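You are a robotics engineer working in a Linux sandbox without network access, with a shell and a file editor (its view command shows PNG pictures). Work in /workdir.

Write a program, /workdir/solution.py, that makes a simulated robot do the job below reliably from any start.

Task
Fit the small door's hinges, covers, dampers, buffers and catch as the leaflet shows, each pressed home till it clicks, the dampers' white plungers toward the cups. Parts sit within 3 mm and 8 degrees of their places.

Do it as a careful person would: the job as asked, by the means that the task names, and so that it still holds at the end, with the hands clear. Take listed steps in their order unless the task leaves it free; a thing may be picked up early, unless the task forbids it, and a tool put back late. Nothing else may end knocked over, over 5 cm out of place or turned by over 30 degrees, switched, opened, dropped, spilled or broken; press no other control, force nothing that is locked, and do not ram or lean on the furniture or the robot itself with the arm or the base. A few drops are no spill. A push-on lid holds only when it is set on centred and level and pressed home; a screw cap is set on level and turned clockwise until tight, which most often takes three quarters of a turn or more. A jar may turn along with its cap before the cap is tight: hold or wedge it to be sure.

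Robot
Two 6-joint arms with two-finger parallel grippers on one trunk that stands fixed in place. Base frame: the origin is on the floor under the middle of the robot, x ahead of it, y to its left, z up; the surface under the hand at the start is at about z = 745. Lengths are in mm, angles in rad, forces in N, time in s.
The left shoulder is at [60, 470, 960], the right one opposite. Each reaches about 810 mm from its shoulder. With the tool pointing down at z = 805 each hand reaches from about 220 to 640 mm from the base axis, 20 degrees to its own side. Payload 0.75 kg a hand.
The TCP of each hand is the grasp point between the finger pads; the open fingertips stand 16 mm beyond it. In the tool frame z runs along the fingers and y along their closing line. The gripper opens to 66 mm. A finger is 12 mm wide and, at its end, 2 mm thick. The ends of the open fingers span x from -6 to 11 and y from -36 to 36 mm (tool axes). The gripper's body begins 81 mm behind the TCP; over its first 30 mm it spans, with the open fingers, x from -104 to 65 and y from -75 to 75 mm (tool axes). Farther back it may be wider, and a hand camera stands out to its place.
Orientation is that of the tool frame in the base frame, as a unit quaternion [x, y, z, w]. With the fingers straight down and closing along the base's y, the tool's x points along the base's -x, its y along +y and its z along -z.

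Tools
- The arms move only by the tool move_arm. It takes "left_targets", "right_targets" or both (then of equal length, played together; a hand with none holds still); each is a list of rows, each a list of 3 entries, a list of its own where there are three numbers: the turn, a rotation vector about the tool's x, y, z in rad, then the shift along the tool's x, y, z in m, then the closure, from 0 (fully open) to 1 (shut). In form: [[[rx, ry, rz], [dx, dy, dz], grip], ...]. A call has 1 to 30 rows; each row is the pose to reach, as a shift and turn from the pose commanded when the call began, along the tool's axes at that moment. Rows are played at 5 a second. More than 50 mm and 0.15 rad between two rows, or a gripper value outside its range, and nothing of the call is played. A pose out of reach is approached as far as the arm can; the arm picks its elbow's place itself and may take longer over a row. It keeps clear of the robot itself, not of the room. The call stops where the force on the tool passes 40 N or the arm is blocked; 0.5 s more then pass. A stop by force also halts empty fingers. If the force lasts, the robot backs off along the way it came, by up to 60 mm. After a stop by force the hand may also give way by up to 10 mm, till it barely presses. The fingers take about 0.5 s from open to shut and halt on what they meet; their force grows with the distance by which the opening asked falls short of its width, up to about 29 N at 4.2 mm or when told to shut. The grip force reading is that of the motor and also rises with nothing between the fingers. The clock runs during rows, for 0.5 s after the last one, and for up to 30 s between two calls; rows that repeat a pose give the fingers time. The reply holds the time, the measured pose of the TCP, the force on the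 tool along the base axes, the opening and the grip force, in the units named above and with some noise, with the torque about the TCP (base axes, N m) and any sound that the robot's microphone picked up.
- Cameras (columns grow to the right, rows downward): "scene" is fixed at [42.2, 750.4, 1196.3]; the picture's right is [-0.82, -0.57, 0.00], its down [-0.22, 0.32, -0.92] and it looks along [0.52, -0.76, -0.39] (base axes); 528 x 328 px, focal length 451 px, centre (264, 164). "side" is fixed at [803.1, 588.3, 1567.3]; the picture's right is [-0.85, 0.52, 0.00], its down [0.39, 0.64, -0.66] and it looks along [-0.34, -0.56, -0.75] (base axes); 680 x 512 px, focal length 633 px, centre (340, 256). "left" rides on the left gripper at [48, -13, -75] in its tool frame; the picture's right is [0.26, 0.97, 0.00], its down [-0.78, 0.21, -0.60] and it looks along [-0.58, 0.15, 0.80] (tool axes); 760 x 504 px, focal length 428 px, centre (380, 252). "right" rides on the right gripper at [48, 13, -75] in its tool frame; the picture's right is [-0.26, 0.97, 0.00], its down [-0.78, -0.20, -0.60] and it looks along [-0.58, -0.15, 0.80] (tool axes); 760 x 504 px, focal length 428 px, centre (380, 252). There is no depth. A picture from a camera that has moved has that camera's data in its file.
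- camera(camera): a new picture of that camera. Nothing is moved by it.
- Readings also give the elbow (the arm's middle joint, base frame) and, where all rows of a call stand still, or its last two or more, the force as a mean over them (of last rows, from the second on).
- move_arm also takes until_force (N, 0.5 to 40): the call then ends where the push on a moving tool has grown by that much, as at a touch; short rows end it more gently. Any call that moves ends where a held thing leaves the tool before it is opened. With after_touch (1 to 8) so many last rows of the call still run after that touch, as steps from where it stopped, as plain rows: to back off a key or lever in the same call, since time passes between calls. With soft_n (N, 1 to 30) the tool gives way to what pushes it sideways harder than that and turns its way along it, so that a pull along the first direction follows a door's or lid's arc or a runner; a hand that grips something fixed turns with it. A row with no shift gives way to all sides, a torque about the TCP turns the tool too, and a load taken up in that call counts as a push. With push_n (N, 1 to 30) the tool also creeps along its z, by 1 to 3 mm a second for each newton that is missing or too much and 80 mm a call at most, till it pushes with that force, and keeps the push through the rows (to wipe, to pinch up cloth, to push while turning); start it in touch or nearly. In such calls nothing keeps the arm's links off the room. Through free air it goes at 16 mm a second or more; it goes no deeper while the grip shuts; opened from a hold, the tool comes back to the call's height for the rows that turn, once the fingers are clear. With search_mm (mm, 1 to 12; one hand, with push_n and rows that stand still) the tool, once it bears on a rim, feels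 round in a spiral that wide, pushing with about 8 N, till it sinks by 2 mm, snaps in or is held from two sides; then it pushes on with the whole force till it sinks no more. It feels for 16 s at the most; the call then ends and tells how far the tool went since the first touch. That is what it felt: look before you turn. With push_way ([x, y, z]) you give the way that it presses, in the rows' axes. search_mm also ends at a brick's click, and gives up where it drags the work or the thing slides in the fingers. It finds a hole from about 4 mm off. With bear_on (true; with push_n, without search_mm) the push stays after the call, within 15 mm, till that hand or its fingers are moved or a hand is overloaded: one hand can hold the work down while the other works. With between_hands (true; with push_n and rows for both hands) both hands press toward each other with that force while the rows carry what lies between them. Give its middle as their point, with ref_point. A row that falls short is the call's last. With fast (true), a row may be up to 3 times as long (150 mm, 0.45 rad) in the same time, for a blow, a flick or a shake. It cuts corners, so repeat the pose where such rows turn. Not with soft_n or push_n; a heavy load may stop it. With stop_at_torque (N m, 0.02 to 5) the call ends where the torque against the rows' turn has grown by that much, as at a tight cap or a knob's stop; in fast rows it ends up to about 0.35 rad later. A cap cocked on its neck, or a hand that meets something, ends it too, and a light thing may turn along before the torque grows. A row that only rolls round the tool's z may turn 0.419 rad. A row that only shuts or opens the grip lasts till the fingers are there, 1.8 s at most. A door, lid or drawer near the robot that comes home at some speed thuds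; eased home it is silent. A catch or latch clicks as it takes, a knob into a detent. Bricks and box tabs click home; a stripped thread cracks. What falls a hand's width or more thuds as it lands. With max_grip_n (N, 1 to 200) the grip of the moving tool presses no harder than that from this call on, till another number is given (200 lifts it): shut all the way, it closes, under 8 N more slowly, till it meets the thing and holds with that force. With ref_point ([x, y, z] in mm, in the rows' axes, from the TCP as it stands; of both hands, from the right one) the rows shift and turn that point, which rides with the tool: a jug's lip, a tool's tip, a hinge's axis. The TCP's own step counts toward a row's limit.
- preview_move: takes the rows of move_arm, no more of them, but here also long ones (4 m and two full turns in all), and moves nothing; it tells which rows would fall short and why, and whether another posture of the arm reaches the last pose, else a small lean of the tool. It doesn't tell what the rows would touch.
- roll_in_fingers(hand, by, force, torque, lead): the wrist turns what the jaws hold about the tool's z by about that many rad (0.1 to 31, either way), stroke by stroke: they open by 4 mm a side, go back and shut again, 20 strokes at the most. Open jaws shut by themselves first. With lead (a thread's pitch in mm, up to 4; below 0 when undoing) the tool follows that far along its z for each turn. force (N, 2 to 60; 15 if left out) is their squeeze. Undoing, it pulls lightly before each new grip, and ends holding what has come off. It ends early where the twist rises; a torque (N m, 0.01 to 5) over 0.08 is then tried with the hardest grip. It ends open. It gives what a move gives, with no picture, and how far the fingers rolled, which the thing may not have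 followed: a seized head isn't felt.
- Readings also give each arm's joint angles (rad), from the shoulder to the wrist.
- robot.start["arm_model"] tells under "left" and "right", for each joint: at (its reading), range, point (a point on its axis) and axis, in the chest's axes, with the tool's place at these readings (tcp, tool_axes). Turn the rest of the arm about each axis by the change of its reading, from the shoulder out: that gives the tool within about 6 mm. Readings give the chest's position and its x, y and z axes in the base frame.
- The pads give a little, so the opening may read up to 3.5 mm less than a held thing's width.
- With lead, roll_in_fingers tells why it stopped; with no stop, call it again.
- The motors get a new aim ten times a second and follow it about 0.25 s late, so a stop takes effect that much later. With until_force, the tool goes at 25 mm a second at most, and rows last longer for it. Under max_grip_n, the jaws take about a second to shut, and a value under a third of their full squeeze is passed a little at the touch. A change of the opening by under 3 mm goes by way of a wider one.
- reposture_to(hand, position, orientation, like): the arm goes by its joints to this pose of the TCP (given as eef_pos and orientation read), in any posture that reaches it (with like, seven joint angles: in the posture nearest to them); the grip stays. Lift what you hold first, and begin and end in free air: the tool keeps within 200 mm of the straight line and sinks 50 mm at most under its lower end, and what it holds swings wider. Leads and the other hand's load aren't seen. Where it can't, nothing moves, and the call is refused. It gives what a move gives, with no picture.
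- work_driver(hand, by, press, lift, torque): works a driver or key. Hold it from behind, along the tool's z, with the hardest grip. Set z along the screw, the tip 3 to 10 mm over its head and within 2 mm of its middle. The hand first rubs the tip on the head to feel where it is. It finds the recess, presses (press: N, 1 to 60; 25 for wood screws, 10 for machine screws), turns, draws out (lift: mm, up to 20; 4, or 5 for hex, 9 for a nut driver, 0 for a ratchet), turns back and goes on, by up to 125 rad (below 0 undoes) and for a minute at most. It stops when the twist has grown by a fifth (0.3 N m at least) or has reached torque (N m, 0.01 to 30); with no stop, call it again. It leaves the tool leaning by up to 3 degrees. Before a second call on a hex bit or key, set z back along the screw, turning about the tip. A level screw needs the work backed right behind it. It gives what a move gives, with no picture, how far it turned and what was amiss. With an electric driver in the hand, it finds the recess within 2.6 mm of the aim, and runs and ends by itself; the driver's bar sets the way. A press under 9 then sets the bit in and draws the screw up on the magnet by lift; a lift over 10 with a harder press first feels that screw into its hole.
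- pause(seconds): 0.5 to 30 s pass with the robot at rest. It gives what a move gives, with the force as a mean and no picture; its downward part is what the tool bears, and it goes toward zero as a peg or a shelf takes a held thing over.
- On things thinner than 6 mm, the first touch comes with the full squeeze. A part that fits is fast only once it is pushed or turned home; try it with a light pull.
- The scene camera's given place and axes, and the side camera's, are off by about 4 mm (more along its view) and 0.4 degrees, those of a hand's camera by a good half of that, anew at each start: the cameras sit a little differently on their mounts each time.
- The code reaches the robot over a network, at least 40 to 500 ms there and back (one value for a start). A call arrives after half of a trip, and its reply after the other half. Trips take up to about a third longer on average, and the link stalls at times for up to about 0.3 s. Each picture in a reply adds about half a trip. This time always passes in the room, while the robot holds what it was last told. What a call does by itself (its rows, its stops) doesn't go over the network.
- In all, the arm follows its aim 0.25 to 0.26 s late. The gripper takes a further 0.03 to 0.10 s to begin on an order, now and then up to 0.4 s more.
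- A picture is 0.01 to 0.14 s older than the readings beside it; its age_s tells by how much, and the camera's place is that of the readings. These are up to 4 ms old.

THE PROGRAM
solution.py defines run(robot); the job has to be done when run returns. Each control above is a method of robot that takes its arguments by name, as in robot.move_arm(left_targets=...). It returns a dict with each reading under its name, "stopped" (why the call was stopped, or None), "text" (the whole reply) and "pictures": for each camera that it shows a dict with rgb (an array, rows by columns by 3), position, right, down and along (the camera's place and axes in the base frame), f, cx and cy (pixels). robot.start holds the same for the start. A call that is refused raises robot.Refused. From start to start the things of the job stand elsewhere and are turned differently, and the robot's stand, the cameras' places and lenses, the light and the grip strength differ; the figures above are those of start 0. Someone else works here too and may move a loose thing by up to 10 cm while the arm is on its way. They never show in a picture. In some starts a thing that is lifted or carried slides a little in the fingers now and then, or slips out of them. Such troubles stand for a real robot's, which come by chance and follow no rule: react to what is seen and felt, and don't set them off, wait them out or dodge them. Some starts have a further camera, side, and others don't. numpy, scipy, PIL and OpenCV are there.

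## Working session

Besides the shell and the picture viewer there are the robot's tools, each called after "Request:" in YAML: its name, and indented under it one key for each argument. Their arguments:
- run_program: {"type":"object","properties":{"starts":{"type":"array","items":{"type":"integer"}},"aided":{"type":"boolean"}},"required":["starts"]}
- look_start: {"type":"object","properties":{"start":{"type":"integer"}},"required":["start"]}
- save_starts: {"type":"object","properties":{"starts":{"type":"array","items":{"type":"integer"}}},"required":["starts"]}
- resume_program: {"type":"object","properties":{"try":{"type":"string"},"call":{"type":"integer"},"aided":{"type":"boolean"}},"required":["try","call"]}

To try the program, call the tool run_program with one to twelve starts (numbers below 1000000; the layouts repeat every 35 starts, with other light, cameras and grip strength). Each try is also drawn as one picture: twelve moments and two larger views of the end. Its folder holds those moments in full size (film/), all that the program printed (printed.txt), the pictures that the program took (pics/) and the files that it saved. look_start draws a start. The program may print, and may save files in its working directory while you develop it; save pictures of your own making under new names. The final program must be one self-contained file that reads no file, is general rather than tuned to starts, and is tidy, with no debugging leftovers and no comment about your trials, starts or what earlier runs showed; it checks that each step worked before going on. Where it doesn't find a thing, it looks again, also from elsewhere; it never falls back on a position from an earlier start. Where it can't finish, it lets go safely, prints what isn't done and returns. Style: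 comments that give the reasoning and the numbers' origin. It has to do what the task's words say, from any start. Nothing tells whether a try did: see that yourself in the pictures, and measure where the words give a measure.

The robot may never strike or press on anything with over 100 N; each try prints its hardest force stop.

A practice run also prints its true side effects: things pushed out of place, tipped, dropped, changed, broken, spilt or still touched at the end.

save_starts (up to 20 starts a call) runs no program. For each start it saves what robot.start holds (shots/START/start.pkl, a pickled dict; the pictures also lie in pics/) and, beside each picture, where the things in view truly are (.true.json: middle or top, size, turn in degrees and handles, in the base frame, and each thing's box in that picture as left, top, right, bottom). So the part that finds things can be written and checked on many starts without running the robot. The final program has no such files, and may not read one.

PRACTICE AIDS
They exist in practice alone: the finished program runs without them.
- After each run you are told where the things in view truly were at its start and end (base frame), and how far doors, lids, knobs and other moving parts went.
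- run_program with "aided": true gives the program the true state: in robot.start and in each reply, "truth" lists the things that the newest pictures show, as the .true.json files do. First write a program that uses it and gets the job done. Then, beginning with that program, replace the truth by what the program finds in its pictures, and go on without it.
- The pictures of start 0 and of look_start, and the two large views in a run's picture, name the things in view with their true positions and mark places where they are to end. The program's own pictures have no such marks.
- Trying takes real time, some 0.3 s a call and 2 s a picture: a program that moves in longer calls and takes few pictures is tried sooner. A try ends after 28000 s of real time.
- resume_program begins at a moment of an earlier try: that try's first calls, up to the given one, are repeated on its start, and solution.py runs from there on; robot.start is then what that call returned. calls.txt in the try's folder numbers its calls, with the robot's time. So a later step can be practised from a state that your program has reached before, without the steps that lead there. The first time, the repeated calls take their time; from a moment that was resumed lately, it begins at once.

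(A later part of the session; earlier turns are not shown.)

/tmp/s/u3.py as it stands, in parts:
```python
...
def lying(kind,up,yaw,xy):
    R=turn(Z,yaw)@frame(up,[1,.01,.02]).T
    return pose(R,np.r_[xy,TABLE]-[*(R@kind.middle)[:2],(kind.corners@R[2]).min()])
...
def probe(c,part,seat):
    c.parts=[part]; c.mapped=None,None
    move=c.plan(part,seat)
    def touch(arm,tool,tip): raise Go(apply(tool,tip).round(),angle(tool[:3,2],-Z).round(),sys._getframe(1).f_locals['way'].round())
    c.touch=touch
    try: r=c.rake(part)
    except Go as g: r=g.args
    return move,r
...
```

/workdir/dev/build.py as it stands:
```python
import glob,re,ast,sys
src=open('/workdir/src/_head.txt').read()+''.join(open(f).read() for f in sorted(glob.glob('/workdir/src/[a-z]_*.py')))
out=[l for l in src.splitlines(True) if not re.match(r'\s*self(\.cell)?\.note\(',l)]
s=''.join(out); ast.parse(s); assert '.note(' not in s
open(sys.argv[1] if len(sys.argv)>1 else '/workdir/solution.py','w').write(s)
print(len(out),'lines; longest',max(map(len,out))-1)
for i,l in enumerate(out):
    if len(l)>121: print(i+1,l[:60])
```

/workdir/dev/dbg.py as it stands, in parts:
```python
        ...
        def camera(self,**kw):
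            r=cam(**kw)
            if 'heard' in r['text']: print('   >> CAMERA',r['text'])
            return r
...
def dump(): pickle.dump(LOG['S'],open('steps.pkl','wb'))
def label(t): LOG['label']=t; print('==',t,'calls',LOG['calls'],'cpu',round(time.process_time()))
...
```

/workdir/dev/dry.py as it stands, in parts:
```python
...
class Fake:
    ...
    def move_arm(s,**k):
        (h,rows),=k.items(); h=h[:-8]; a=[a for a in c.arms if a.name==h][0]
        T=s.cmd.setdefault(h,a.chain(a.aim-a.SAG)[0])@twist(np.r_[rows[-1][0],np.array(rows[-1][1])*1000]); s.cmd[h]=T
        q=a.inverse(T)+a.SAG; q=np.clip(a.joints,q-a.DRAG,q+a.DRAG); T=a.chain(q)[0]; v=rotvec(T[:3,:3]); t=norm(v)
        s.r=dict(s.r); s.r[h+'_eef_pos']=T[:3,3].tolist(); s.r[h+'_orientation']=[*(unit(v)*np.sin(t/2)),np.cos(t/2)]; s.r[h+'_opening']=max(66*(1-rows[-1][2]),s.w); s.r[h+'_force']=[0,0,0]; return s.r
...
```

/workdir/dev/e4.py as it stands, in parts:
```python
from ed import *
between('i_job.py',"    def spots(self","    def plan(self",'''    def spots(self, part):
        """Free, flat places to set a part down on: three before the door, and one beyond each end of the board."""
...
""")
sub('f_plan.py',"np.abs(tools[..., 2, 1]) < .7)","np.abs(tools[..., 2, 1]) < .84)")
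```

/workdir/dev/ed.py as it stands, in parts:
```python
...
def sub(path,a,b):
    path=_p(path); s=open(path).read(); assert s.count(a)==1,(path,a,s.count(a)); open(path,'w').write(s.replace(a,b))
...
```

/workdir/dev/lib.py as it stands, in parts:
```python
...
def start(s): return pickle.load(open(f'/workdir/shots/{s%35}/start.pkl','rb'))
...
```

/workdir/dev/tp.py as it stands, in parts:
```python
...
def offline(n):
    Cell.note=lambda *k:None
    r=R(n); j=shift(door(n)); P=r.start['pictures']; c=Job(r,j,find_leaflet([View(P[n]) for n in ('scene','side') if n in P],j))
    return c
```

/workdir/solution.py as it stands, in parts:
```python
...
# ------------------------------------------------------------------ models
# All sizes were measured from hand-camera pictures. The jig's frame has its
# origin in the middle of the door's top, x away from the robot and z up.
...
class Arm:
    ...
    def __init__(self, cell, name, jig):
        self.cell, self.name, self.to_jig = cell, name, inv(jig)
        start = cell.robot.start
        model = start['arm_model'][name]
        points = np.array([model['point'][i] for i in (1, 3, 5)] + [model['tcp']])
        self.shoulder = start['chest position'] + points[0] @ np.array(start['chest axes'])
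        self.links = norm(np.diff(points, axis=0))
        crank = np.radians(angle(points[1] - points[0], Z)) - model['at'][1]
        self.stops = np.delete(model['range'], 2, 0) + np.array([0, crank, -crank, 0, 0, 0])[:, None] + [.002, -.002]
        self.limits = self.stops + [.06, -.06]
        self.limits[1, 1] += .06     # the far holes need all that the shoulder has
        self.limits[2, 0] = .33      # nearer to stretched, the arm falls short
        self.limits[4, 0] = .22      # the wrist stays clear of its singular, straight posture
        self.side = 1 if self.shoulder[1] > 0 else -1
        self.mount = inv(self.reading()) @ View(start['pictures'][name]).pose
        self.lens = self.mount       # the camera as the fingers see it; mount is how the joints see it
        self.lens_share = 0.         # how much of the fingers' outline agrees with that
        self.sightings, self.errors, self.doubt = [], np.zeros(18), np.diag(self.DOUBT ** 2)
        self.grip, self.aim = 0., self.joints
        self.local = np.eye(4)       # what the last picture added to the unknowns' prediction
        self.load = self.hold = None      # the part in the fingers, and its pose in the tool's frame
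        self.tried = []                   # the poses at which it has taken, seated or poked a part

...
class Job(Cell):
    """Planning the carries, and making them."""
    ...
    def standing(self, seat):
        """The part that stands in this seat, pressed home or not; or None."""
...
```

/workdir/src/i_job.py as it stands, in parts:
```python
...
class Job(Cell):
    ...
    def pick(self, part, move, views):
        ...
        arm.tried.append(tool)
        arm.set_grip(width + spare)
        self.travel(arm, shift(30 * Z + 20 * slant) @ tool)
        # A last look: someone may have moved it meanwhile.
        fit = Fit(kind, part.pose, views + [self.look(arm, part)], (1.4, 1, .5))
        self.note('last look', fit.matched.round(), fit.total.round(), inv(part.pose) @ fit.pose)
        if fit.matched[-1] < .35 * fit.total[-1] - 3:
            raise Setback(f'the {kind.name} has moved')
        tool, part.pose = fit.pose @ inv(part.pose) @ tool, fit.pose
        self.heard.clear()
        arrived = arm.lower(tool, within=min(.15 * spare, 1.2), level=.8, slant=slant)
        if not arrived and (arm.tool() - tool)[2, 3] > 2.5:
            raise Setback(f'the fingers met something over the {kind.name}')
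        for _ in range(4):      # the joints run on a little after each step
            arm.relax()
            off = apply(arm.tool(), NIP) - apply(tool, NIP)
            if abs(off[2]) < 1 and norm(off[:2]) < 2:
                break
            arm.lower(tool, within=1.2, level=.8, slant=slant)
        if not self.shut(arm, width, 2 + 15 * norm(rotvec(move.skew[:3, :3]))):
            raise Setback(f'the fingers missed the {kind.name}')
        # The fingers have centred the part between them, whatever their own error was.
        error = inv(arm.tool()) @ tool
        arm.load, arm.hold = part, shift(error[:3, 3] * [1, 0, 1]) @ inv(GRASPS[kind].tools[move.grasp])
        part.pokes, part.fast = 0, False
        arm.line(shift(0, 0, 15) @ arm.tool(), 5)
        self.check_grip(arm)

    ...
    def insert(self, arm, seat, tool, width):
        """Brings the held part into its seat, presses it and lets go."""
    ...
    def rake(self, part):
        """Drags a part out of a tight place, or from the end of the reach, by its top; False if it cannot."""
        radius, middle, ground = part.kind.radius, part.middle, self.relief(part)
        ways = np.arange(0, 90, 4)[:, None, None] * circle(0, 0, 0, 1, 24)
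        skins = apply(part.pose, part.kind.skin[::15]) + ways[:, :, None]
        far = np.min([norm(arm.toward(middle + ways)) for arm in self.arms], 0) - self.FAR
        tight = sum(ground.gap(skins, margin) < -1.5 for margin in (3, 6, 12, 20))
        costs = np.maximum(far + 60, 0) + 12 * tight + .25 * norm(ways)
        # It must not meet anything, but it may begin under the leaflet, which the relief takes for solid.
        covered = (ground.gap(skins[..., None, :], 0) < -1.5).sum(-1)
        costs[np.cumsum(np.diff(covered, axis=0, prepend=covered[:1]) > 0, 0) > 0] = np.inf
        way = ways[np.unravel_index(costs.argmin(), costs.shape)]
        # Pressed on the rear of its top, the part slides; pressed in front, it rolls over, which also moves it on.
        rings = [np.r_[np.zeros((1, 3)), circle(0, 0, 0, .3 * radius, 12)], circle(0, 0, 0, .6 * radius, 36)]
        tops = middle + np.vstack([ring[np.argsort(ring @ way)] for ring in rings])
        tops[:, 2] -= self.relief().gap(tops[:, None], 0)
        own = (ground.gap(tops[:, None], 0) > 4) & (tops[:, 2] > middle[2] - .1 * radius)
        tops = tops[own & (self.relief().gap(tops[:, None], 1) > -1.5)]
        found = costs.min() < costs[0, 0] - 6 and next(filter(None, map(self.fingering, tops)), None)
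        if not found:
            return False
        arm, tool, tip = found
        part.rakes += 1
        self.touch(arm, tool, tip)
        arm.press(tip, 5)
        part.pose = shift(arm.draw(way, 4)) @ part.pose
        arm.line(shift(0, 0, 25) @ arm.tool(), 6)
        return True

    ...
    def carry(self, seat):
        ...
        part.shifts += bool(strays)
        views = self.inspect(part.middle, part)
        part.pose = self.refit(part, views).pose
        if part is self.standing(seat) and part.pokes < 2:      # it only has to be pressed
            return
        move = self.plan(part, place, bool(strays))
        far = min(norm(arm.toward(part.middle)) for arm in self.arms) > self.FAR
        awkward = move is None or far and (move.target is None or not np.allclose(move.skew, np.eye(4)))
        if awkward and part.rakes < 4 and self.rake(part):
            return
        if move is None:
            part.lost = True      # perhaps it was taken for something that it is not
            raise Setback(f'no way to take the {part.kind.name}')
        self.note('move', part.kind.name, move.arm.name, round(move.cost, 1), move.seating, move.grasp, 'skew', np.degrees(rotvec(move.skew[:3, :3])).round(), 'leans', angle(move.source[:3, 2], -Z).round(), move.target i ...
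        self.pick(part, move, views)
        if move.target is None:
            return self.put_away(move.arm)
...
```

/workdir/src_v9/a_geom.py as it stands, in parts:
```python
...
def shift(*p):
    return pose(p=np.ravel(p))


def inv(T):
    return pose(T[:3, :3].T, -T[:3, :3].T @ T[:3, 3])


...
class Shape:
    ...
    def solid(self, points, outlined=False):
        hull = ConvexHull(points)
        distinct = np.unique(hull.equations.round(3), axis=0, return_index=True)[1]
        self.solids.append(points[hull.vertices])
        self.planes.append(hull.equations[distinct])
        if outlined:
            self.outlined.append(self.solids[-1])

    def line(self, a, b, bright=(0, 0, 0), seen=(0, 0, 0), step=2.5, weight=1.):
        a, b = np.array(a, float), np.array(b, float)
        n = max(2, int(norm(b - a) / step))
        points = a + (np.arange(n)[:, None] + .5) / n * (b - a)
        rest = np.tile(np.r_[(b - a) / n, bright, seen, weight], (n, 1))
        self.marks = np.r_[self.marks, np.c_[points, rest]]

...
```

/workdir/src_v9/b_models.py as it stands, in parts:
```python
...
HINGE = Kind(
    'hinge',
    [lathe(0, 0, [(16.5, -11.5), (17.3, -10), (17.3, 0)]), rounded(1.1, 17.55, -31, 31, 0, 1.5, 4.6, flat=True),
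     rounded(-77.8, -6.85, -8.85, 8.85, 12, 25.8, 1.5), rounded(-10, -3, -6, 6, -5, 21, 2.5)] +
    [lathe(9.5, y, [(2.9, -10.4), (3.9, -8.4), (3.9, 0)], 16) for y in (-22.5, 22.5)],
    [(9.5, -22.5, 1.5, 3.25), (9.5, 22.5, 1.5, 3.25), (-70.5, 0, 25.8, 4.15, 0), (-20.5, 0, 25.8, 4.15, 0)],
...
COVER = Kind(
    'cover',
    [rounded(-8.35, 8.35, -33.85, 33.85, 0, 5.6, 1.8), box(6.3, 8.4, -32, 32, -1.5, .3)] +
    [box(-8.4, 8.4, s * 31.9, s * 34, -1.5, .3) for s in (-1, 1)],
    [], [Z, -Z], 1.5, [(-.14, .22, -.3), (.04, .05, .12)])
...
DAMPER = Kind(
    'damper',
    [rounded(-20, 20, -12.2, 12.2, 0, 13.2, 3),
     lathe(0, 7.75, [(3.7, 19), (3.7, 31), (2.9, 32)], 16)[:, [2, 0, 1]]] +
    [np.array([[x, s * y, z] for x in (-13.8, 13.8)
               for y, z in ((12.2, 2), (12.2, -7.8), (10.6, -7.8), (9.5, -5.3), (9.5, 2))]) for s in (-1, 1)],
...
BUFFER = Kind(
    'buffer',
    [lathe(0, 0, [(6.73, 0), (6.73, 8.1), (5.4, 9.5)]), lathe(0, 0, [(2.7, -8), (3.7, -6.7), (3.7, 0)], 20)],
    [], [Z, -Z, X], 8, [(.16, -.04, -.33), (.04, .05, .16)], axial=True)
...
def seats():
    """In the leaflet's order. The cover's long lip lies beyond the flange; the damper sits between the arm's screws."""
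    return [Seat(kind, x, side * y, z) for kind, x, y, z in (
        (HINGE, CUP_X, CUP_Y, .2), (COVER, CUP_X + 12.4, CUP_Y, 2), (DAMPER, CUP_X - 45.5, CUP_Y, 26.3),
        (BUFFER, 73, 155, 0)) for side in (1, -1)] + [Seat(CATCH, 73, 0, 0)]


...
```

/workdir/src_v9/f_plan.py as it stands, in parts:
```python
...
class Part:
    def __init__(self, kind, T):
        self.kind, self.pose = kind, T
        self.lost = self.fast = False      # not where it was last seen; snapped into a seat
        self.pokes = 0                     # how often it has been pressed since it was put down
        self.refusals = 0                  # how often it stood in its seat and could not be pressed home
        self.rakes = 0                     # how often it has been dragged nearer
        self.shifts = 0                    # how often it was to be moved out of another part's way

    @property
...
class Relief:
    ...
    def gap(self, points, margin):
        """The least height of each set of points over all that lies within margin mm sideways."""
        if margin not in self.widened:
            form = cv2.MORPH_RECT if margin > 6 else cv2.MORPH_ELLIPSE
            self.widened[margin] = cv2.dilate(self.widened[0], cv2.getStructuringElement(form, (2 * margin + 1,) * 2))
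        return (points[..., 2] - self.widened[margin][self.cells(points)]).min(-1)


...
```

View /workdir/v/c164.png

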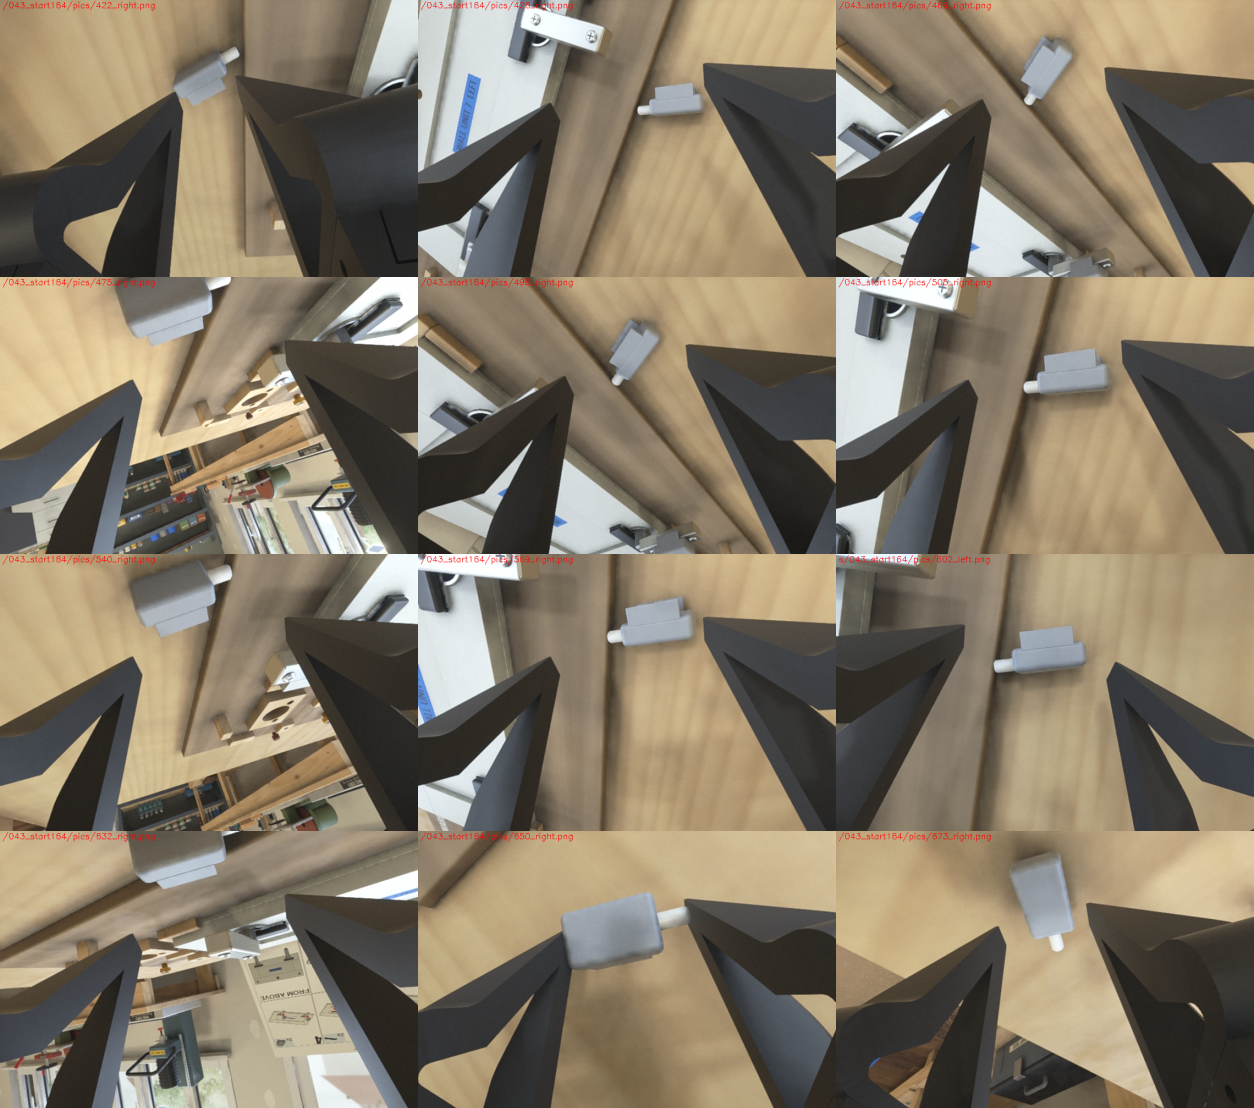

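```bash
cd /workdir/dev && cat > /tmp/s/e8.py <<'EOF'
from ed import *
sub('i_job.py', """        # It must not meet anything, but it may begin under the leaflet, which the relief takes for solid.
        covered = (ground.gap(skins[..., None, :], 0) < -1.5).sum(-1)
        costs[np.cumsum(np.diff(covered, axis=0, prepend=covered[:1]) > 0, 0) > 0] = np.inf
""", """        # It must not meet anything. But the relief takes the leaflet's open stand for solid, so what of the part
        # lies under that already (deeper than any hole goes) does not count.
        skins = skins[:, :, ground.gap(skins[0, 0, :, None], 0) > -20]
        if not skins.size:
            return False
        costs[1:][np.cumsum(ground.gap(skins[1:], 0) < -1.5, 0) > 0] = np.inf
""")
sub('i_job.py', "(ground.gap(tops[:, None], 0) > 4)", "(ground.gap(tops[:, None], 0) > 2)")
sub('f_plan.py', """        self.rakes = 0                     # how often it has been dragged nearer
""", """        self.rakes = 0                     # how often it has been dragged nearer
        self.misses = 0                    # how often in a row the fingers came down for it in vain
""")
sub('i_job.py', """        tool, part.pose = fit.pose @ inv(part.pose) @ tool, fit.pose
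        self.heard.clear()
""", """        tool, part.pose = fit.pose @ inv(part.pose) @ tool, fit.pose
        part.misses += 1
        self.heard.clear()
""")
sub('i_job.py', "        part.pokes, part.fast = 0, False\n        arm.line(", "        part.pokes, part.misses, part.fast = 0, 0, False\n        arm.line(")
sub('i_job.py', "        if awkward and part.rakes < 4 and self.rake(part):", "        if (awkward or part.misses > 1) and part.rakes < 4 and self.rake(part):")
EOF
PYTHONPATH=. python3 /tmp/s/e8.py && /tmp/r.sh /tmp/s/u3.py | tail -12; cat full.py usedev.sh; cat > /tmp/s/u4.py <<'EOF'
import sys; sys.path.insert(0,'/tmp/s')
from u3 import *
c=offline(24)
print('damper by the board', probe(c,Part(DAMPER,lying(DAMPER,Y,10,[-199,-87])),c.seats[5].pose)[1])
print('damper free', probe(c,Part(DAMPER,lying(DAMPER,Y,10,[-240,-87])),c.seats[5].pose)[1])
for i in (6,7,8):
    s=c.seats[i]; print('in hole',s.name, probe(c,Part(s.kind,shift(0,0,2)@s.pose),s.pose)[1])
print('hinge in cup', probe(c,Part(HINGE,shift(0,0,2)@c.seats[0].pose),c.seats[0].pose)[1])
c=offline(15)
print('buffer under leaflet', probe(c,Part(BUFFER,lying(BUFFER,X,10,[190,-200])),c.seats[7].pose)[1])
print('buffer far', probe(c,Part(BUFFER,lying(BUFFER,X,10,[210,-330])),c.seats[7].pose)[1])
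print('damper far', probe(c,Part(DAMPER,lying(DAMPER,Y,10,[190,-330])),c.seats[5].pose)[1])
print('cover far', probe(c,Part(COVER,lying(COVER,Z,10,[190,-330])),c.seats[3].pose)[1])
EOF
/tmp/r.sh /tmp/s/u4.py
```

```text
[ 0.    0.73 -0.69] 70 [ 217. -262.  -12.] None (array([ 217., -245.,    7.]), np.float64(51.0), array([-73., -42.,   0.])) gap -187.0 0.8
[ 0.    0.73 -0.69] 110 [ 217. -262.  -12.] None (array([ 200., -233.,    9.]), np.float64(54.0), array([-48., -48.,   0.])) gap -138.0 1.2
[-0.69  0.   -0.72] 70 [ 217. -262.   -2.] (np.float64(82.0), True) (array([ 217., -279.,    7.]), np.float64(45.0), array([-69., -40.,   0.])) gap -209.0 0.8
[-0.69  0.   -0.72] 110 [ 217. -262.   -2.] None (array([ 225., -276.,    7.]), np.float64(51.0), array([-48., -48.,   0.])) gap -204.0 0.8
[ 0.26 -0.97  0.  ] 70 [ 217. -262.  -10.] None (array([ 217., -245.,    3.]), np.float64(60.0), array([-57., -57.,   0.])) gap -226.0 0.7
[ 0.26 -0.97  0.  ] 110 [ 217. -262.  -10.] None (array([ 217., -279.,   -6.]), np.float64(48.0), array([-76., -44.,   0.])) gap -177.0 0.6
[-0.  0. -1.] 70 [ 217. -262.  -12.] None (array([ 225., -248.,    6.]), np.float64(51.0), array([-66., -38.,   0.])) gap -218.0 0.6
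[-0.  0. -1.] 110 [ 217. -262.  -12.] None (array([ 217., -245.,    6.]), np.float64(51.0), array([-76., -44.,   0.])) gap -183.0 0.6
[ 0.   -0.73 -0.69] 70 [ 217. -262.  -12.] None (array([ 203., -270.,  -10.]), np.float64(45.0), array([-59., -59.,   0.])) gap -235.0 1.0
[ 0.   -0.73 -0.69] 110 [ 217. -262.  -12.] None (array([ 217., -245.,    7.]), np.float64(51.0), array([-66., -38.,   0.])) gap -199.0 0.7
[ 0.26  0.97 -0.  ] 70 [ 217. -262.  -10.] None (array([ 231., -254.,    2.]), np.float64(54.0), array([-76., -44.,   0.])) gap -194.0 0.7
[ 0.26  0.97 -0.  ] 110 [ 217. -262.  -10.] None (array([ 225., -248.,    2.]), np.float64(54.0), array([-59., -34.,   0.])) gap -140.0 0.8
from dbg import *
import lib
_run=run
def run(robot):
    sys.stdout=open('log.txt','w',1); print('layout',which(robot))
    try: _run(robot)
    finally: dump(); label('end')
printf "import sys\nsys.path.insert(0,'/workdir/dev')\nfrom full import run\n" > /workdir/solution.py
damper by the board (array([-192.,  -91.,   -7.]), np.float64(6.0), array([-21.,  12.,   0.]))
damper free False
in hole the left buffer False
in hole the right buffer False
in hole the catch False
hinge in cup False
buffer under leaflet False
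buffer far (array([ 213., -328.,  -18.]), np.float64(45.0), array([-76., -44.,   0.]))
damper far (array([ 197., -326.,   -7.]), np.float64(42.0), array([-62., -62.,   0.]))
cover far (array([ 195., -321.,  -24.]), np.float64(42.0), array([-51., -51.,   0.]))
```

```bash
cd /workdir && cat > dev/again.py <<'EOF'
from dbg import *
import lib
_run=run
class Shim:
    def __init__(s,robot): s.r=robot; s.Refused=robot.Refused
    def __getattr__(s,k): return getattr(s.r,k)
def run(robot):
    sys.stdout=open('log.txt','w',1); n=int(os.getcwd().split('start')[-1].split('_')[0]); s0=lib.start(n); print('layout',n%35, 'arm_model' in robot.start)
    for h in ('right','left'):
        robot.reposture_to(hand=h,position=[350,(1 if h=='left' else -1)*260,1030],orientation=[0,1,0,0])
    z=[[[0,0,0],[0,0,0],0]]*5
    r=dict(robot.move_arm(left_targets=z,right_targets=z)); P={}
    for c in ('scene','side','left','right'):
        try: P[c]=robot.camera(camera=c)['pictures'][c]
        except robot.Refused: pass
    sh=Shim(robot); sh.start={**s0,**robot.start,**r,'pictures':P}
    Job.undone=lambda self:[seat for seat in self.seats[:2] if not getattr(self.standing(seat),'fast',False)]
    Job.PATIENCE=12
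    try: _run(sh)
    finally: dump(); label('end')
EOF
printf "import sys\nsys.path.insert(0,'/workdir/dev')\nfrom again import run\n" > solution.py
```

```text
(no output)
```

Request:
resume_program:
  try: "043_start155"
  call: 312

```text
start 155: the program ran to its end; ended at 1201 s after 358 calls; force stops 0; side effects: none; picture: runs/044_start155/film.png
truly, at the start (base frame, mm): press-in hinge middle [456.0, 278.0, 770.0], turned 92.0 degrees; press-in hinge middle [702.0, -324.0, 759.0], turned 15.0 degrees; cup cover middle [570.0, 225.0, 768.0], turned -90.0 degrees; cup cover middle [570.0, -265.0, 768.0], turned -90.0 degrees; hinge damper middle [601.0, 302.0, 767.0], turned 94.0 degrees; hinge damper middle [533.0, -397.0, 757.0], turned -103.0 degrees; door buffer middle [474.0, 394.0, 754.0], turned -79.0 degrees; door buffer middle [446.0, -413.0, 754.0], turned 121.0 degrees; magnet catch middle [534.0, -303.0, 766.0], turned 124.0 degrees; door jig board middle [520.0, -20.0, 763.0], turned -90.0 degrees; small cabinet door middle [553.0, -20.0, 766.0], turned -90.0 degrees
truly, at the end (base frame, mm): press-in hinge middle [450.0, 91.0, 785.0], turned -90.0 degrees; press-in hinge middle [451.0, -129.0, 785.0], turned -91.0 degrees; cup cover middle [570.0, 225.0, 768.0], turned -90.0 degrees; cup cover middle [570.0, -265.0, 768.0], turned -90.0 degrees; hinge damper middle [601.0, 302.0, 767.0], turned 94.0 degrees; hinge damper middle [533.0, -397.0, 757.0], turned -103.0 degrees; door buffer middle [474.0, 394.0, 754.0], turned -79.0 degrees; door buffer middle [446.0, -413.0, 754.0], turned 121.0 degrees; magnet catch middle [534.0, -303.0, 766.0], turned 124.0 degrees
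```

```bash
cd /workdir && cp built_v9.py solution.py; grep -E "setback|survey|move |poke |RESULT|located|layout|Not done|All parts|Traceback|Error" runs/044_start155/log.txt | cut -c1-230 | head -70
```

```text
layout 15 True
 * survey [('damper', [49.0, 321.0, -8.0]), ('damper', [-19.0, -377.0, -19.0]), ('hinge', [-102.0, 110.0, 8.0]), ('hinge', [219.0, -262.0, -20.0]), ('cover', [17.0, -245.0, -8.0]), ('cover', [17.0, 245.0, -7.0]), ('catch', [-19.0,
 * poke left 12.0 [ 7.04  0.39 15.  ] [-62.25 109.93   1.96]
 * RESULT hinge True set() [0.64 0.61 0.73] [-0.08  0.17  0.3 ] deg [0.2 0.1 0.1]
 * located hinge 0.51 [119. 102.  78.] [ 8. 34.] [ 211.51 -231.95   -5.96] deg [-100.3 -135.3   24.5]
 * poke right 48.0 [ 8.6  -0.92 15.  ] [ 218.26 -278.27  -14.63]
 * located hinge 0.66 [186. 121.  93.] [ 2.6 66.2] [ 180.76 -243.72   -8.  ] deg [ 83.2 118.6  51.7]
 * poke right 45.0 [ 3.6  -1.57 15.  ] [ 210.4  -278.55  -10.52]
 * located hinge 0.73 [175. 147. 115.] [1.8 5.4] [ 151.47 -288.54   -6.92] deg [ 87.5 113.3  49.7]
 * move hinge right 86.5 False 143 skew [-15.   0.   0.] leans 33.0 False
 * located hinge 0.41 [66. 53. 78.] [ 37.6 108.8] [ -45.86 -525.72  -16.43] deg [-75.2  47.4 -47.2]
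 * move hinge right 69.4 False 549 skew [0. 0. 0.] leans 23.0 False
setback: the fingers missed the hinge
 * located hinge 0.64 [111. 167. 124.] [ 34.3 140.3] [  -5.12 -501.36   -7.66] deg [118.6 -67.3 -30.1]
 * move hinge right 74.2 False 469 skew [0. 0. 0.] leans 43.0 False
 * located hinge 0.69 [147. 180. 158.] [13.1 43.7] [ -32.16 -456.56  -14.63] deg [  6.5 -20.5  35.8]
 * move hinge right 0.5 True 75 skew [0. 0. 0.] leans 16.0 5.0
 * RESULT hinge True {'snap'} [0.63 0.71] [ 0.07  0.73 -0.35] deg [ 2.4  0.2 -0.8]
All parts are home.
```

```bash
cd /workdir && python3 dev/build.py && cp solution.py built_v10.py && rm -rf src_v10 && cp -r src src_v10 && diff built_v9.py solution.py; python3 -c "import solution" && echo imports; grep -n -E "note\(|open\(|/workdir" solution.py
```

```text
2213 lines; longest 120
1251a1252
>         self.misses = 0                    # how often in a row the fingers came down for it in vain
1803a1805
>         part.misses += 1
1819c1821
<         part.pokes, part.fast = 0, False
---
>         part.pokes, part.misses, part.fast = 0, 0, False
1992c1994,1999
<         costs[1:][np.cumsum(ground.gap(skins[1:], 0) < -1.5, 0) > 0] = np.inf      # it would meet something
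---
>         # It must not meet anything. But the relief takes the leaflet's open stand for solid, so what of the part
>         # lies under that already (deeper than any hole goes) does not count.
>         skins = skins[:, :, ground.gap(skins[0, 0, :, None], 0) > -20]
>         if not skins.size:
>             return False
>         costs[1:][np.cumsum(ground.gap(skins[1:], 0) < -1.5, 0) > 0] = np.inf
1995c2002,2003
<         tops = middle + np.r_[np.zeros((1, 3)), circle(0, 0, 0, .3 * radius, 12)]
---
>         rings = [np.r_[np.zeros((1, 3)), circle(0, 0, 0, .3 * radius, 12)], circle(0, 0, 0, .6 * radius, 36)]
>         tops = middle + np.vstack([ring[np.argsort(ring @ way)] for ring in rings])
1997,1999c2005,2007
<         tops = tops[(tops[:, 2] > middle[2]) & (self.relief().gap(tops[:, None], 1) > -1.5)]
<         found = costs.min() < costs[0, 0] - 6 and next(
<             filter(None, map(self.fingering, tops[np.argsort(tops @ way)])), None)
---
>         own = (ground.gap(tops[:, None], 0) > 2) & (tops[:, 2] > middle[2] - .1 * radius)
>         tops = tops[own & (self.relief().gap(tops[:, None], 1) > -1.5)]
>         found = costs.min() < costs[0, 0] - 6 and next(filter(None, map(self.fingering, tops)), None)
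2119c2127
<         if awkward and part.rakes < 4 and self.rake(part):
---
>         if (awkward or part.misses > 1) and part.rakes < 4 and self.rake(part):
imports
```

Request:
run_program:
  starts: [165,166,167,168,169,170,171,172,173,174]

```text
start 165: the program ran to its end; ended at 938 s after 666 calls; force stops 0; side effects: none; picture: runs/045_start165/film.png
truly, at the start (base frame, mm): press-in hinge middle [414.0, 312.0, 770.0], turned 3.0 degrees; press-in hinge middle [400.0, -335.0, 770.0], turned -179.0 degrees; cup cover middle [570.0, 225.0, 768.0], turned -90.0 degrees; cup cover middle [570.0, -265.0, 768.0], turned -90.0 degrees; hinge damper middle [646.0, 279.0, 767.0], turned -127.0 degrees; hinge damper middle [552.0, -431.0, 755.0], turned 20.0 degrees; door buffer middle [510.0, 395.0, 754.0], turned 103.0 degrees; door buffer middle [698.0, -321.0, 752.0], turned -85.0 degrees; magnet catch middle [530.0, -286.0, 766.0], turned -40.0 degrees; door jig board middle [520.0, -20.0, 763.0], turned -90.0 degrees; small cabinet door middle [553.0, -20.0, 766.0], turned -90.0 degrees
truly, at the end (base frame, mm): press-in hinge middle [450.0, 90.0, 785.0], turned -90.0 degrees; press-in hinge middle [451.0, -130.0, 785.0], turned -90.0 degrees; cup cover middle [492.0, 90.0, 780.0], turned -90.0 degrees; cup cover middle [493.0, -130.0, 780.0], turned -90.0 degrees; hinge damper middle [440.0, 90.0, 805.0], turned -90.0 degrees; hinge damper middle [441.0, -130.0, 805.0], turned -89.0 degrees; door buffer middle [625.0, 136.0, 777.0], turned 127.0 degrees; door buffer middle [626.0, -174.0, 777.0], turned 79.0 degrees; magnet catch middle [626.0, -19.0, 776.0], turned 15.0 degrees
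All parts are home.

start 166: the program ran to its end; ended at 1288 s after 840 calls; force stops 0; side effects: none; picture: runs/045_start166/film.png
truly, at the start (base frame, mm): press-in hinge middle [394.0, 200.0, 762.0], turned 99.0 degrees; press-in hinge middle [351.0, -327.0, 764.0], turned -77.0 degrees; cup cover middle [570.0, 225.0, 768.0], turned -90.0 degrees; cup cover middle [570.0, -265.0, 768.0], turned -90.0 degrees; hinge damper middle [371.0, 69.0, 760.0], turned -41.0 degrees; hinge damper middle [652.0, -349.0, 767.0], turned -15.0 degrees; door buffer middle [581.0, 324.0, 766.0], turned -108.0 degrees; door buffer middle [648.0, -295.0, 766.0], turned -24.0 degrees; magnet catch middle [648.0, -228.0, 766.0], turned -80.0 degrees; door jig board middle [520.0, -20.0, 763.0], turned -90.0 degrees; small cabinet door middle [553.0, -20.0, 766.0], turned -90.0 degrees
truly, at the end (base frame, mm): press-in hinge middle [450.0, 90.0, 785.0], turned -90.0 degrees; press-in hinge middle [450.0, -130.0, 785.0], turned -90.0 degrees; cup cover middle [492.0, 90.0, 780.0], turned -90.0 degrees; cup cover middle [493.0, -130.0, 780.0], turned -90.0 degrees; hinge damper middle [440.0, 89.0, 805.0], turned -90.0 degrees; hinge damper middle [441.0, -130.0, 805.0], turned -90.0 degrees; door buffer middle [625.0, 135.0, 777.0], turned -82.0 degrees; door buffer middle [626.0, -175.0, 777.0], turned -42.0 degrees; magnet catch middle [626.0, -20.0, 776.0], turned -89.0 degrees
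setback: the damper has moved
setback: stopped in row 17 (right hand): the held thing left the tool; the commanded pose is now the measured one
setback: the damper is not where it was
setback: stopped in row 9 (right hand): the held thing left the tool; the commanded pose is now the measured one
All parts are home.

start 167: the program ran to its end; ended at 1089 s after 851 calls; force stops 0; side effects: none; picture: runs/045_start167/film.png
truly, at the start (base frame, mm): press-in hinge middle [348.0, 179.0, 763.0], turned -113.0 degrees; press-in hinge middle [455.0, -265.0, 778.0], turned -90.0 degrees; cup cover middle [570.0, 225.0, 768.0], turned -90.0 degrees; cup cover middle [570.0, -265.0, 768.0], turned -90.0 degrees; hinge damper middle [593.0, 386.0, 755.0], turned -113.0 degrees; hinge damper middle [378.0, -148.0, 767.0], turned 134.0 degrees; door buffer middle [601.0, 191.0, 766.0], turned -40.0 degrees; door buffer middle [717.0, -263.0, 754.0], turned -11.0 degrees; magnet catch middle [565.0, -436.0, 754.0], turned -123.0 degrees; door jig board middle [520.0, -20.0, 763.0], turned -90.0 degrees; small cabinet door middle [553.0, -20.0, 766.0], turned -90.0 degrees
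truly, at the end (base frame, mm): press-in hinge middle [450.0, 90.0, 785.0], turned -90.0 degrees; press-in hinge middle [450.0, -130.0, 785.0], turned -90.0 degrees; cup cover middle [493.0, 90.0, 780.0], turned -90.0 degrees; cup cover middle [493.0, -129.0, 780.0], turned -90.0 degrees; hinge damper middle [441.0, -130.0, 805.0], turned -90.0 degrees; hinge damper middle [441.0, 90.0, 805.0], turned -90.0 degrees; door buffer middle [626.0, 136.0, 777.0], turned -55.0 degrees; door buffer middle [626.0, -174.0, 777.0], turned 32.0 degrees; magnet catch middle [626.0, -19.0, 776.0], turned -33.0 degrees
All parts are home.

start 168: the program ran to its end; ended at 1732 s after 1112 calls; force stops 0; side effects: none; picture: runs/045_start168/film.png
truly, at the start (base frame, mm): press-in hinge middle [656.0, 335.0, 770.0], turned 9.0 degrees; press-in hinge middle [477.0, -375.0, 759.0], turned -64.0 degrees; cup cover middle [570.0, 275.0, 768.0], turned -90.0 degrees; cup cover middle [570.0, -215.0, 768.0], turned -90.0 degrees; hinge damper middle [387.0, 396.0, 760.0], turned 78.0 degrees; hinge damper middle [626.0, -308.0, 767.0], turned -90.0 degrees; door buffer middle [392.0, 161.0, 766.0], turned -38.0 degrees; door buffer middle [433.0, -49.0, 766.0], turned -30.0 degrees; magnet catch middle [479.0, -217.0, 766.0], turned 170.0 degrees; door jig board middle [520.0, 30.0, 763.0], turned -90.0 degrees; small cabinet door middle [553.0, 30.0, 766.0], turned -90.0 degrees
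truly, at the end (base frame, mm): press-in hinge middle [448.0, -81.0, 785.0], turned -91.0 degrees; press-in hinge middle [449.0, 139.0, 785.0], turned -90.0 degrees; cup cover middle [492.0, 139.0, 780.0], turned -90.0 degrees; cup cover middle [491.0, -81.0, 780.0], turned -90.0 degrees; hinge damper middle [440.0, 139.0, 805.0], turned -91.0 degrees; hinge damper middle [439.0, -80.0, 805.0], turned -90.0 degrees; door buffer middle [625.0, 183.0, 777.0], turned -89.0 degrees; door buffer middle [624.0, -127.0, 777.0], turned -123.0 degrees; magnet catch middle [625.0, 28.0, 776.0], turned 1.0 degrees
setback: the hinge is not where it was
setback: the buffer has slid too far in the fingers
All parts are home.

start 169: the program ran to its end; ended at 923 s after 633 calls; force stops 0; side effects: none; picture: runs/045_start169/film.png
truly, at the start (base frame, mm): press-in hinge middle [539.0, 340.0, 759.0], turned 80.0 degrees; press-in hinge middle [387.0, -217.0, 762.0], turned 129.0 degrees; cup cover middle [570.0, 175.0, 768.0], turned -90.0 degrees; cup cover middle [570.0, -315.0, 768.0], turned -90.0 degrees; hinge damper middle [425.0, 290.0, 767.0], turned 42.0 degrees; hinge damper middle [367.0, -460.0, 755.0], turned -14.0 degrees; door buffer middle [586.0, 243.0, 766.0], turned 59.0 degrees; door buffer middle [651.0, -294.0, 766.0], turned -33.0 degrees; magnet catch middle [629.0, -416.0, 766.0], turned 8.0 degrees; door jig board middle [520.0, -70.0, 763.0], turned -90.0 degrees; small cabinet door middle [553.0, -70.0, 766.0], turned -90.0 degrees
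truly, at the end (base frame, mm): press-in hinge middle [450.0, 40.0, 785.0], turned -89.0 degrees; press-in hinge middle [451.0, -180.0, 785.0], turned -90.0 degrees; cup cover middle [493.0, 40.0, 780.0], turned -90.0 degrees; cup cover middle [493.0, -180.0, 780.0], turned -90.0 degrees; hinge damper middle [441.0, 40.0, 805.0], turned -90.0 degrees; hinge damper middle [441.0, -180.0, 805.0], turned -90.0 degrees; door buffer middle [626.0, 86.0, 777.0], turned 14.0 degrees; door buffer middle [626.0, -224.0, 777.0], turned -71.0 degrees; magnet catch middle [626.0, -69.0, 776.0], turned 65.0 degrees
All parts are home.

start 170: the program ran to its end; ended at 1318 s after 744 calls; force stops 0; side effects: none; picture: runs/045_start170/film.png
truly, at the start (base frame, mm): press-in hinge middle [412.0, 38.0, 759.0], turned -180.0 degrees; press-in hinge middle [615.0, -422.0, 759.0], turned -86.0 degrees; cup cover middle [620.0, 225.0, 768.0], turned -90.0 degrees; cup cover middle [620.0, -265.0, 768.0], turned -90.0 degrees; hinge damper middle [511.0, 377.0, 755.0], turned -103.0 degrees; hinge damper middle [483.0, -382.0, 767.0], turned -161.0 degrees; door buffer middle [441.0, 364.0, 754.0], turned -35.0 degrees; door buffer middle [632.0, -324.0, 766.0], turned -52.0 degrees; magnet catch middle [698.0, -340.0, 766.0], turned -28.0 degrees; door jig board middle [570.0, -20.0, 763.0], turned -90.0 degrees; small cabinet door middle [603.0, -20.0, 766.0], turned -90.0 degrees
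truly, at the end (base frame, mm): press-in hinge middle [486.0, 66.0, 785.0], turned -90.0 degrees; press-in hinge middle [485.0, -155.0, 785.0], turned -90.0 degrees; cup cover middle [528.0, 65.0, 780.0], turned -90.0 degrees; cup cover middle [528.0, -155.0, 780.0], turned -90.0 degrees; hinge damper middle [476.0, 66.0, 805.0], turned -90.0 degrees; hinge damper middle [476.0, -155.0, 805.0], turned -90.0 degrees; door buffer middle [661.0, 110.0, 777.0], turned -120.0 degrees; door buffer middle [661.0, -200.0, 777.0], turned 13.0 degrees; magnet catch middle [661.0, -45.0, 776.0], turned -28.0 degrees
setback: the arm fell short
setback: the arm fell short
All parts are home.

start 171: the program ran to its end; ended at 1119 s after 785 calls; force stops 0; side effects: none; picture: runs/045_start171/film.png
truly, at the start (base frame, mm): press-in hinge middle [433.0, 372.0, 759.0], turned 77.0 degrees; press-in hinge middle [618.0, -371.0, 762.0], turned -145.0 degrees; cup cover middle [570.0, 225.0, 768.0], turned -90.0 degrees; cup cover middle [570.0, -265.0, 768.0], turned -90.0 degrees; hinge damper middle [611.0, 370.0, 757.0], turned 106.0 degrees; hinge damper middle [362.0, -393.0, 757.0], turned 55.0 degrees; door buffer middle [399.0, 143.0, 766.0], turned -168.0 degrees; door buffer middle [470.0, -392.0, 754.0], turned 116.0 degrees; magnet catch middle [707.0, -286.0, 754.0], turned -154.0 degrees; door jig board middle [520.0, -20.0, 763.0], turned -90.0 degrees; small cabinet door middle [553.0, -20.0, 766.0], turned -90.0 degrees
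truly, at the end (base frame, mm): press-in hinge middle [450.0, 90.0, 785.0], turned -90.0 degrees; press-in hinge middle [451.0, -130.0, 785.0], turned -90.0 degrees; cup cover middle [493.0, 90.0, 780.0], turned -90.0 degrees; cup cover middle [493.0, -130.0, 780.0], turned -90.0 degrees; hinge damper middle [441.0, 90.0, 805.0], turned -90.0 degrees; hinge damper middle [441.0, -130.0, 805.0], turned -90.0 degrees; door buffer middle [626.0, 136.0, 777.0], turned -84.0 degrees; door buffer middle [627.0, -174.0, 777.0], turned -144.0 degrees; magnet catch middle [626.0, -19.0, 776.0], turned -166.0 degrees
setback: stopped in row 5 (right hand): the held thing left the tool; the commanded pose is now the measured one
All parts are home.

start 172: the program ran to its end; ended at 1219 s after 806 calls; force stops 0; side effects: none; picture: runs/045_start172/film.png
truly, at the start (base frame, mm): press-in hinge middle [443.0, 259.0, 769.0], turned -156.0 degrees; press-in hinge middle [418.0, -340.0, 767.0], turned -115.0 degrees; cup cover middle [620.0, 175.0, 768.0], turned -90.0 degrees; cup cover middle [620.0, -315.0, 768.0], turned -90.0 degrees; hinge damper middle [689.0, 183.0, 767.0], turned 10.0 degrees; hinge damper middle [530.0, -472.0, 755.0], turned -8.0 degrees; door buffer middle [417.0, 82.0, 754.0], turned 101.0 degrees; door buffer middle [643.0, -401.0, 766.0], turned 171.0 degrees; magnet catch middle [453.0, -99.0, 766.0], turned -136.0 degrees; door jig board middle [570.0, -70.0, 763.0], turned -90.0 degrees; small cabinet door middle [603.0, -70.0, 766.0], turned -90.0 degrees
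truly, at the end (base frame, mm): press-in hinge middle [501.0, 40.0, 785.0], turned -90.0 degrees; press-in hinge middle [501.0, -180.0, 785.0], turned -91.0 degrees; cup cover middle [544.0, 40.0, 780.0], turned -90.0 degrees; cup cover middle [544.0, -180.0, 780.0], turned -90.0 degrees; hinge damper middle [492.0, -179.0, 805.0], turned -89.0 degrees; hinge damper middle [492.0, 40.0, 805.0], turned -90.0 degrees; door buffer middle [676.0, 85.0, 777.0], turned 22.0 degrees; door buffer middle [677.0, -225.0, 777.0], turned 174.0 degrees; magnet catch middle [677.0, -70.0, 776.0], turned -99.0 degrees
All parts are home.

start 173: the program ran to its end; ended at 1916 s after 1194 calls; force stops 0; side effects: none; picture: runs/045_start173/film.png
truly, at the start (base frame, mm): press-in hinge middle [575.0, 488.0, 759.0], turned -85.0 degrees; press-in hinge middle [496.0, -336.0, 759.0], turned 81.0 degrees; cup cover middle [620.0, 325.0, 768.0], turned -90.0 degrees; cup cover middle [620.0, -165.0, 768.0], turned -90.0 degrees; hinge damper middle [449.0, 180.0, 767.0], turned 14.0 degrees; hinge damper middle [454.0, -141.0, 767.0], turned -64.0 degrees; door buffer middle [494.0, 329.0, 766.0], turned 101.0 degrees; door buffer middle [502.0, -220.0, 766.0], turned 141.0 degrees; magnet catch middle [566.0, -339.0, 754.0], turned -18.0 degrees; door jig board middle [570.0, 80.0, 763.0], turned -90.0 degrees; small cabinet door middle [603.0, 80.0, 766.0], turned -90.0 degrees
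truly, at the end (base frame, mm): press-in hinge middle [501.0, -30.0, 785.0], turned -90.0 degrees; press-in hinge middle [501.0, 190.0, 785.0], turned -90.0 degrees; cup cover middle [544.0, 190.0, 780.0], turned -90.0 degrees; cup cover middle [544.0, -30.0, 780.0], turned -90.0 degrees; hinge damper middle [492.0, 190.0, 805.0], turned -90.0 degrees; hinge damper middle [492.0, -30.0, 805.0], turned -90.0 degrees; door buffer middle [677.0, 235.0, 777.0], turned 53.0 degrees; door buffer middle [677.0, -75.0, 777.0], turned -168.0 degrees; magnet catch middle [677.0, 80.0, 776.0], turned -3.0 degrees
setback: the hinge is not where it was
setback: the fingers missed the hinge
setback: the fingers missed the hinge
setback: the fingers met something over the hinge
setback: the fingers met something over the hinge
setback: the fingers met something over the hinge
setback: the arm fell short
All parts are home.

start 174: the program ran to its end; ended at 1020 s after 734 calls; force stops 0; side effects: none; picture: runs/045_start174/film.png
truly, at the start (base frame, mm): press-in hinge middle [513.0, 344.0, 765.0], turned -43.0 degrees; press-in hinge middle [345.0, -234.0, 761.0], turned -47.0 degrees; cup cover middle [570.0, 225.0, 768.0], turned -90.0 degrees; cup cover middle [570.0, -265.0, 768.0], turned -90.0 degrees; hinge damper middle [393.0, -3.0, 767.0], turned -143.0 degrees; hinge damper middle [433.0, -412.0, 755.0], turned -83.0 degrees; door buffer middle [390.0, 314.0, 766.0], turned -65.0 degrees; door buffer middle [429.0, -364.0, 766.0], turned -11.0 degrees; magnet catch middle [583.0, -434.0, 754.0], turned -1.0 degrees; door jig board middle [520.0, -20.0, 763.0], turned -90.0 degrees; small cabinet door middle [553.0, -20.0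, 766.0], turned -90.0 degrees
truly, at the end (base frame, mm): press-in hinge middle [450.0, 90.0, 785.0], turned -90.0 degrees; press-in hinge middle [451.0, -130.0, 785.0], turned -90.0 degrees; cup cover middle [493.0, 90.0, 780.0], turned -89.0 degrees; cup cover middle [493.0, -130.0, 780.0], turned -90.0 degrees; hinge damper middle [441.0, 90.0, 805.0], turned -90.0 degrees; hinge damper middle [441.0, -130.0, 805.0], turned -90.0 degrees; door buffer middle [625.0, 136.0, 777.0], turned -169.0 degrees; door buffer middle [627.0, -174.0, 777.0], turned -89.0 degrees; magnet catch middle [626.0, -19.0, 776.0], turned 66.0 degrees
setback: stopped in row 7 (right hand): the held thing left the tool; the commanded pose is now the measured one
All parts are home.
```

```bash
cd /workdir && cmp solution.py runs/045_start174/solution.py && cmp solution.py built_v10.py && echo "solution.py is the tested file"; head -24 solution.py; grep -n -i -E "start [0-9]|trial|debug|run 0" solution.py
```

```text
solution.py is the tested file
"""Fits the small door's hinges, covers, dampers, buffers and catch, in the leaflet's order.

The fixed cameras find the jig. From then on, every picture from a hand is located on the jig's
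edges, which also teaches each arm how far its readings are off. A survey finds the loose parts.
For each seat, a planner picks the part, the arm and the grasp, with stops on the table where a
part has to be turned over or handed across. The part is measured in the fingers, steered into
its seat and pressed till it clicks; one that has not clicked is pressed with the shut fingertips.
Each step is checked, and after a setback the hands are freed and the part is looked for anew.

Lengths are in mm and forces in N; poses are 4 x 4 matrices in the jig's frame unless said otherwise.
"""
import contextlib
import itertools

import cv2
import numpy as np
from scipy.spatial import ConvexHull

HANDS = ('left', 'right')
X, Y, Z = np.eye(3)


# ---------------------------------------------------------------- geometry
```

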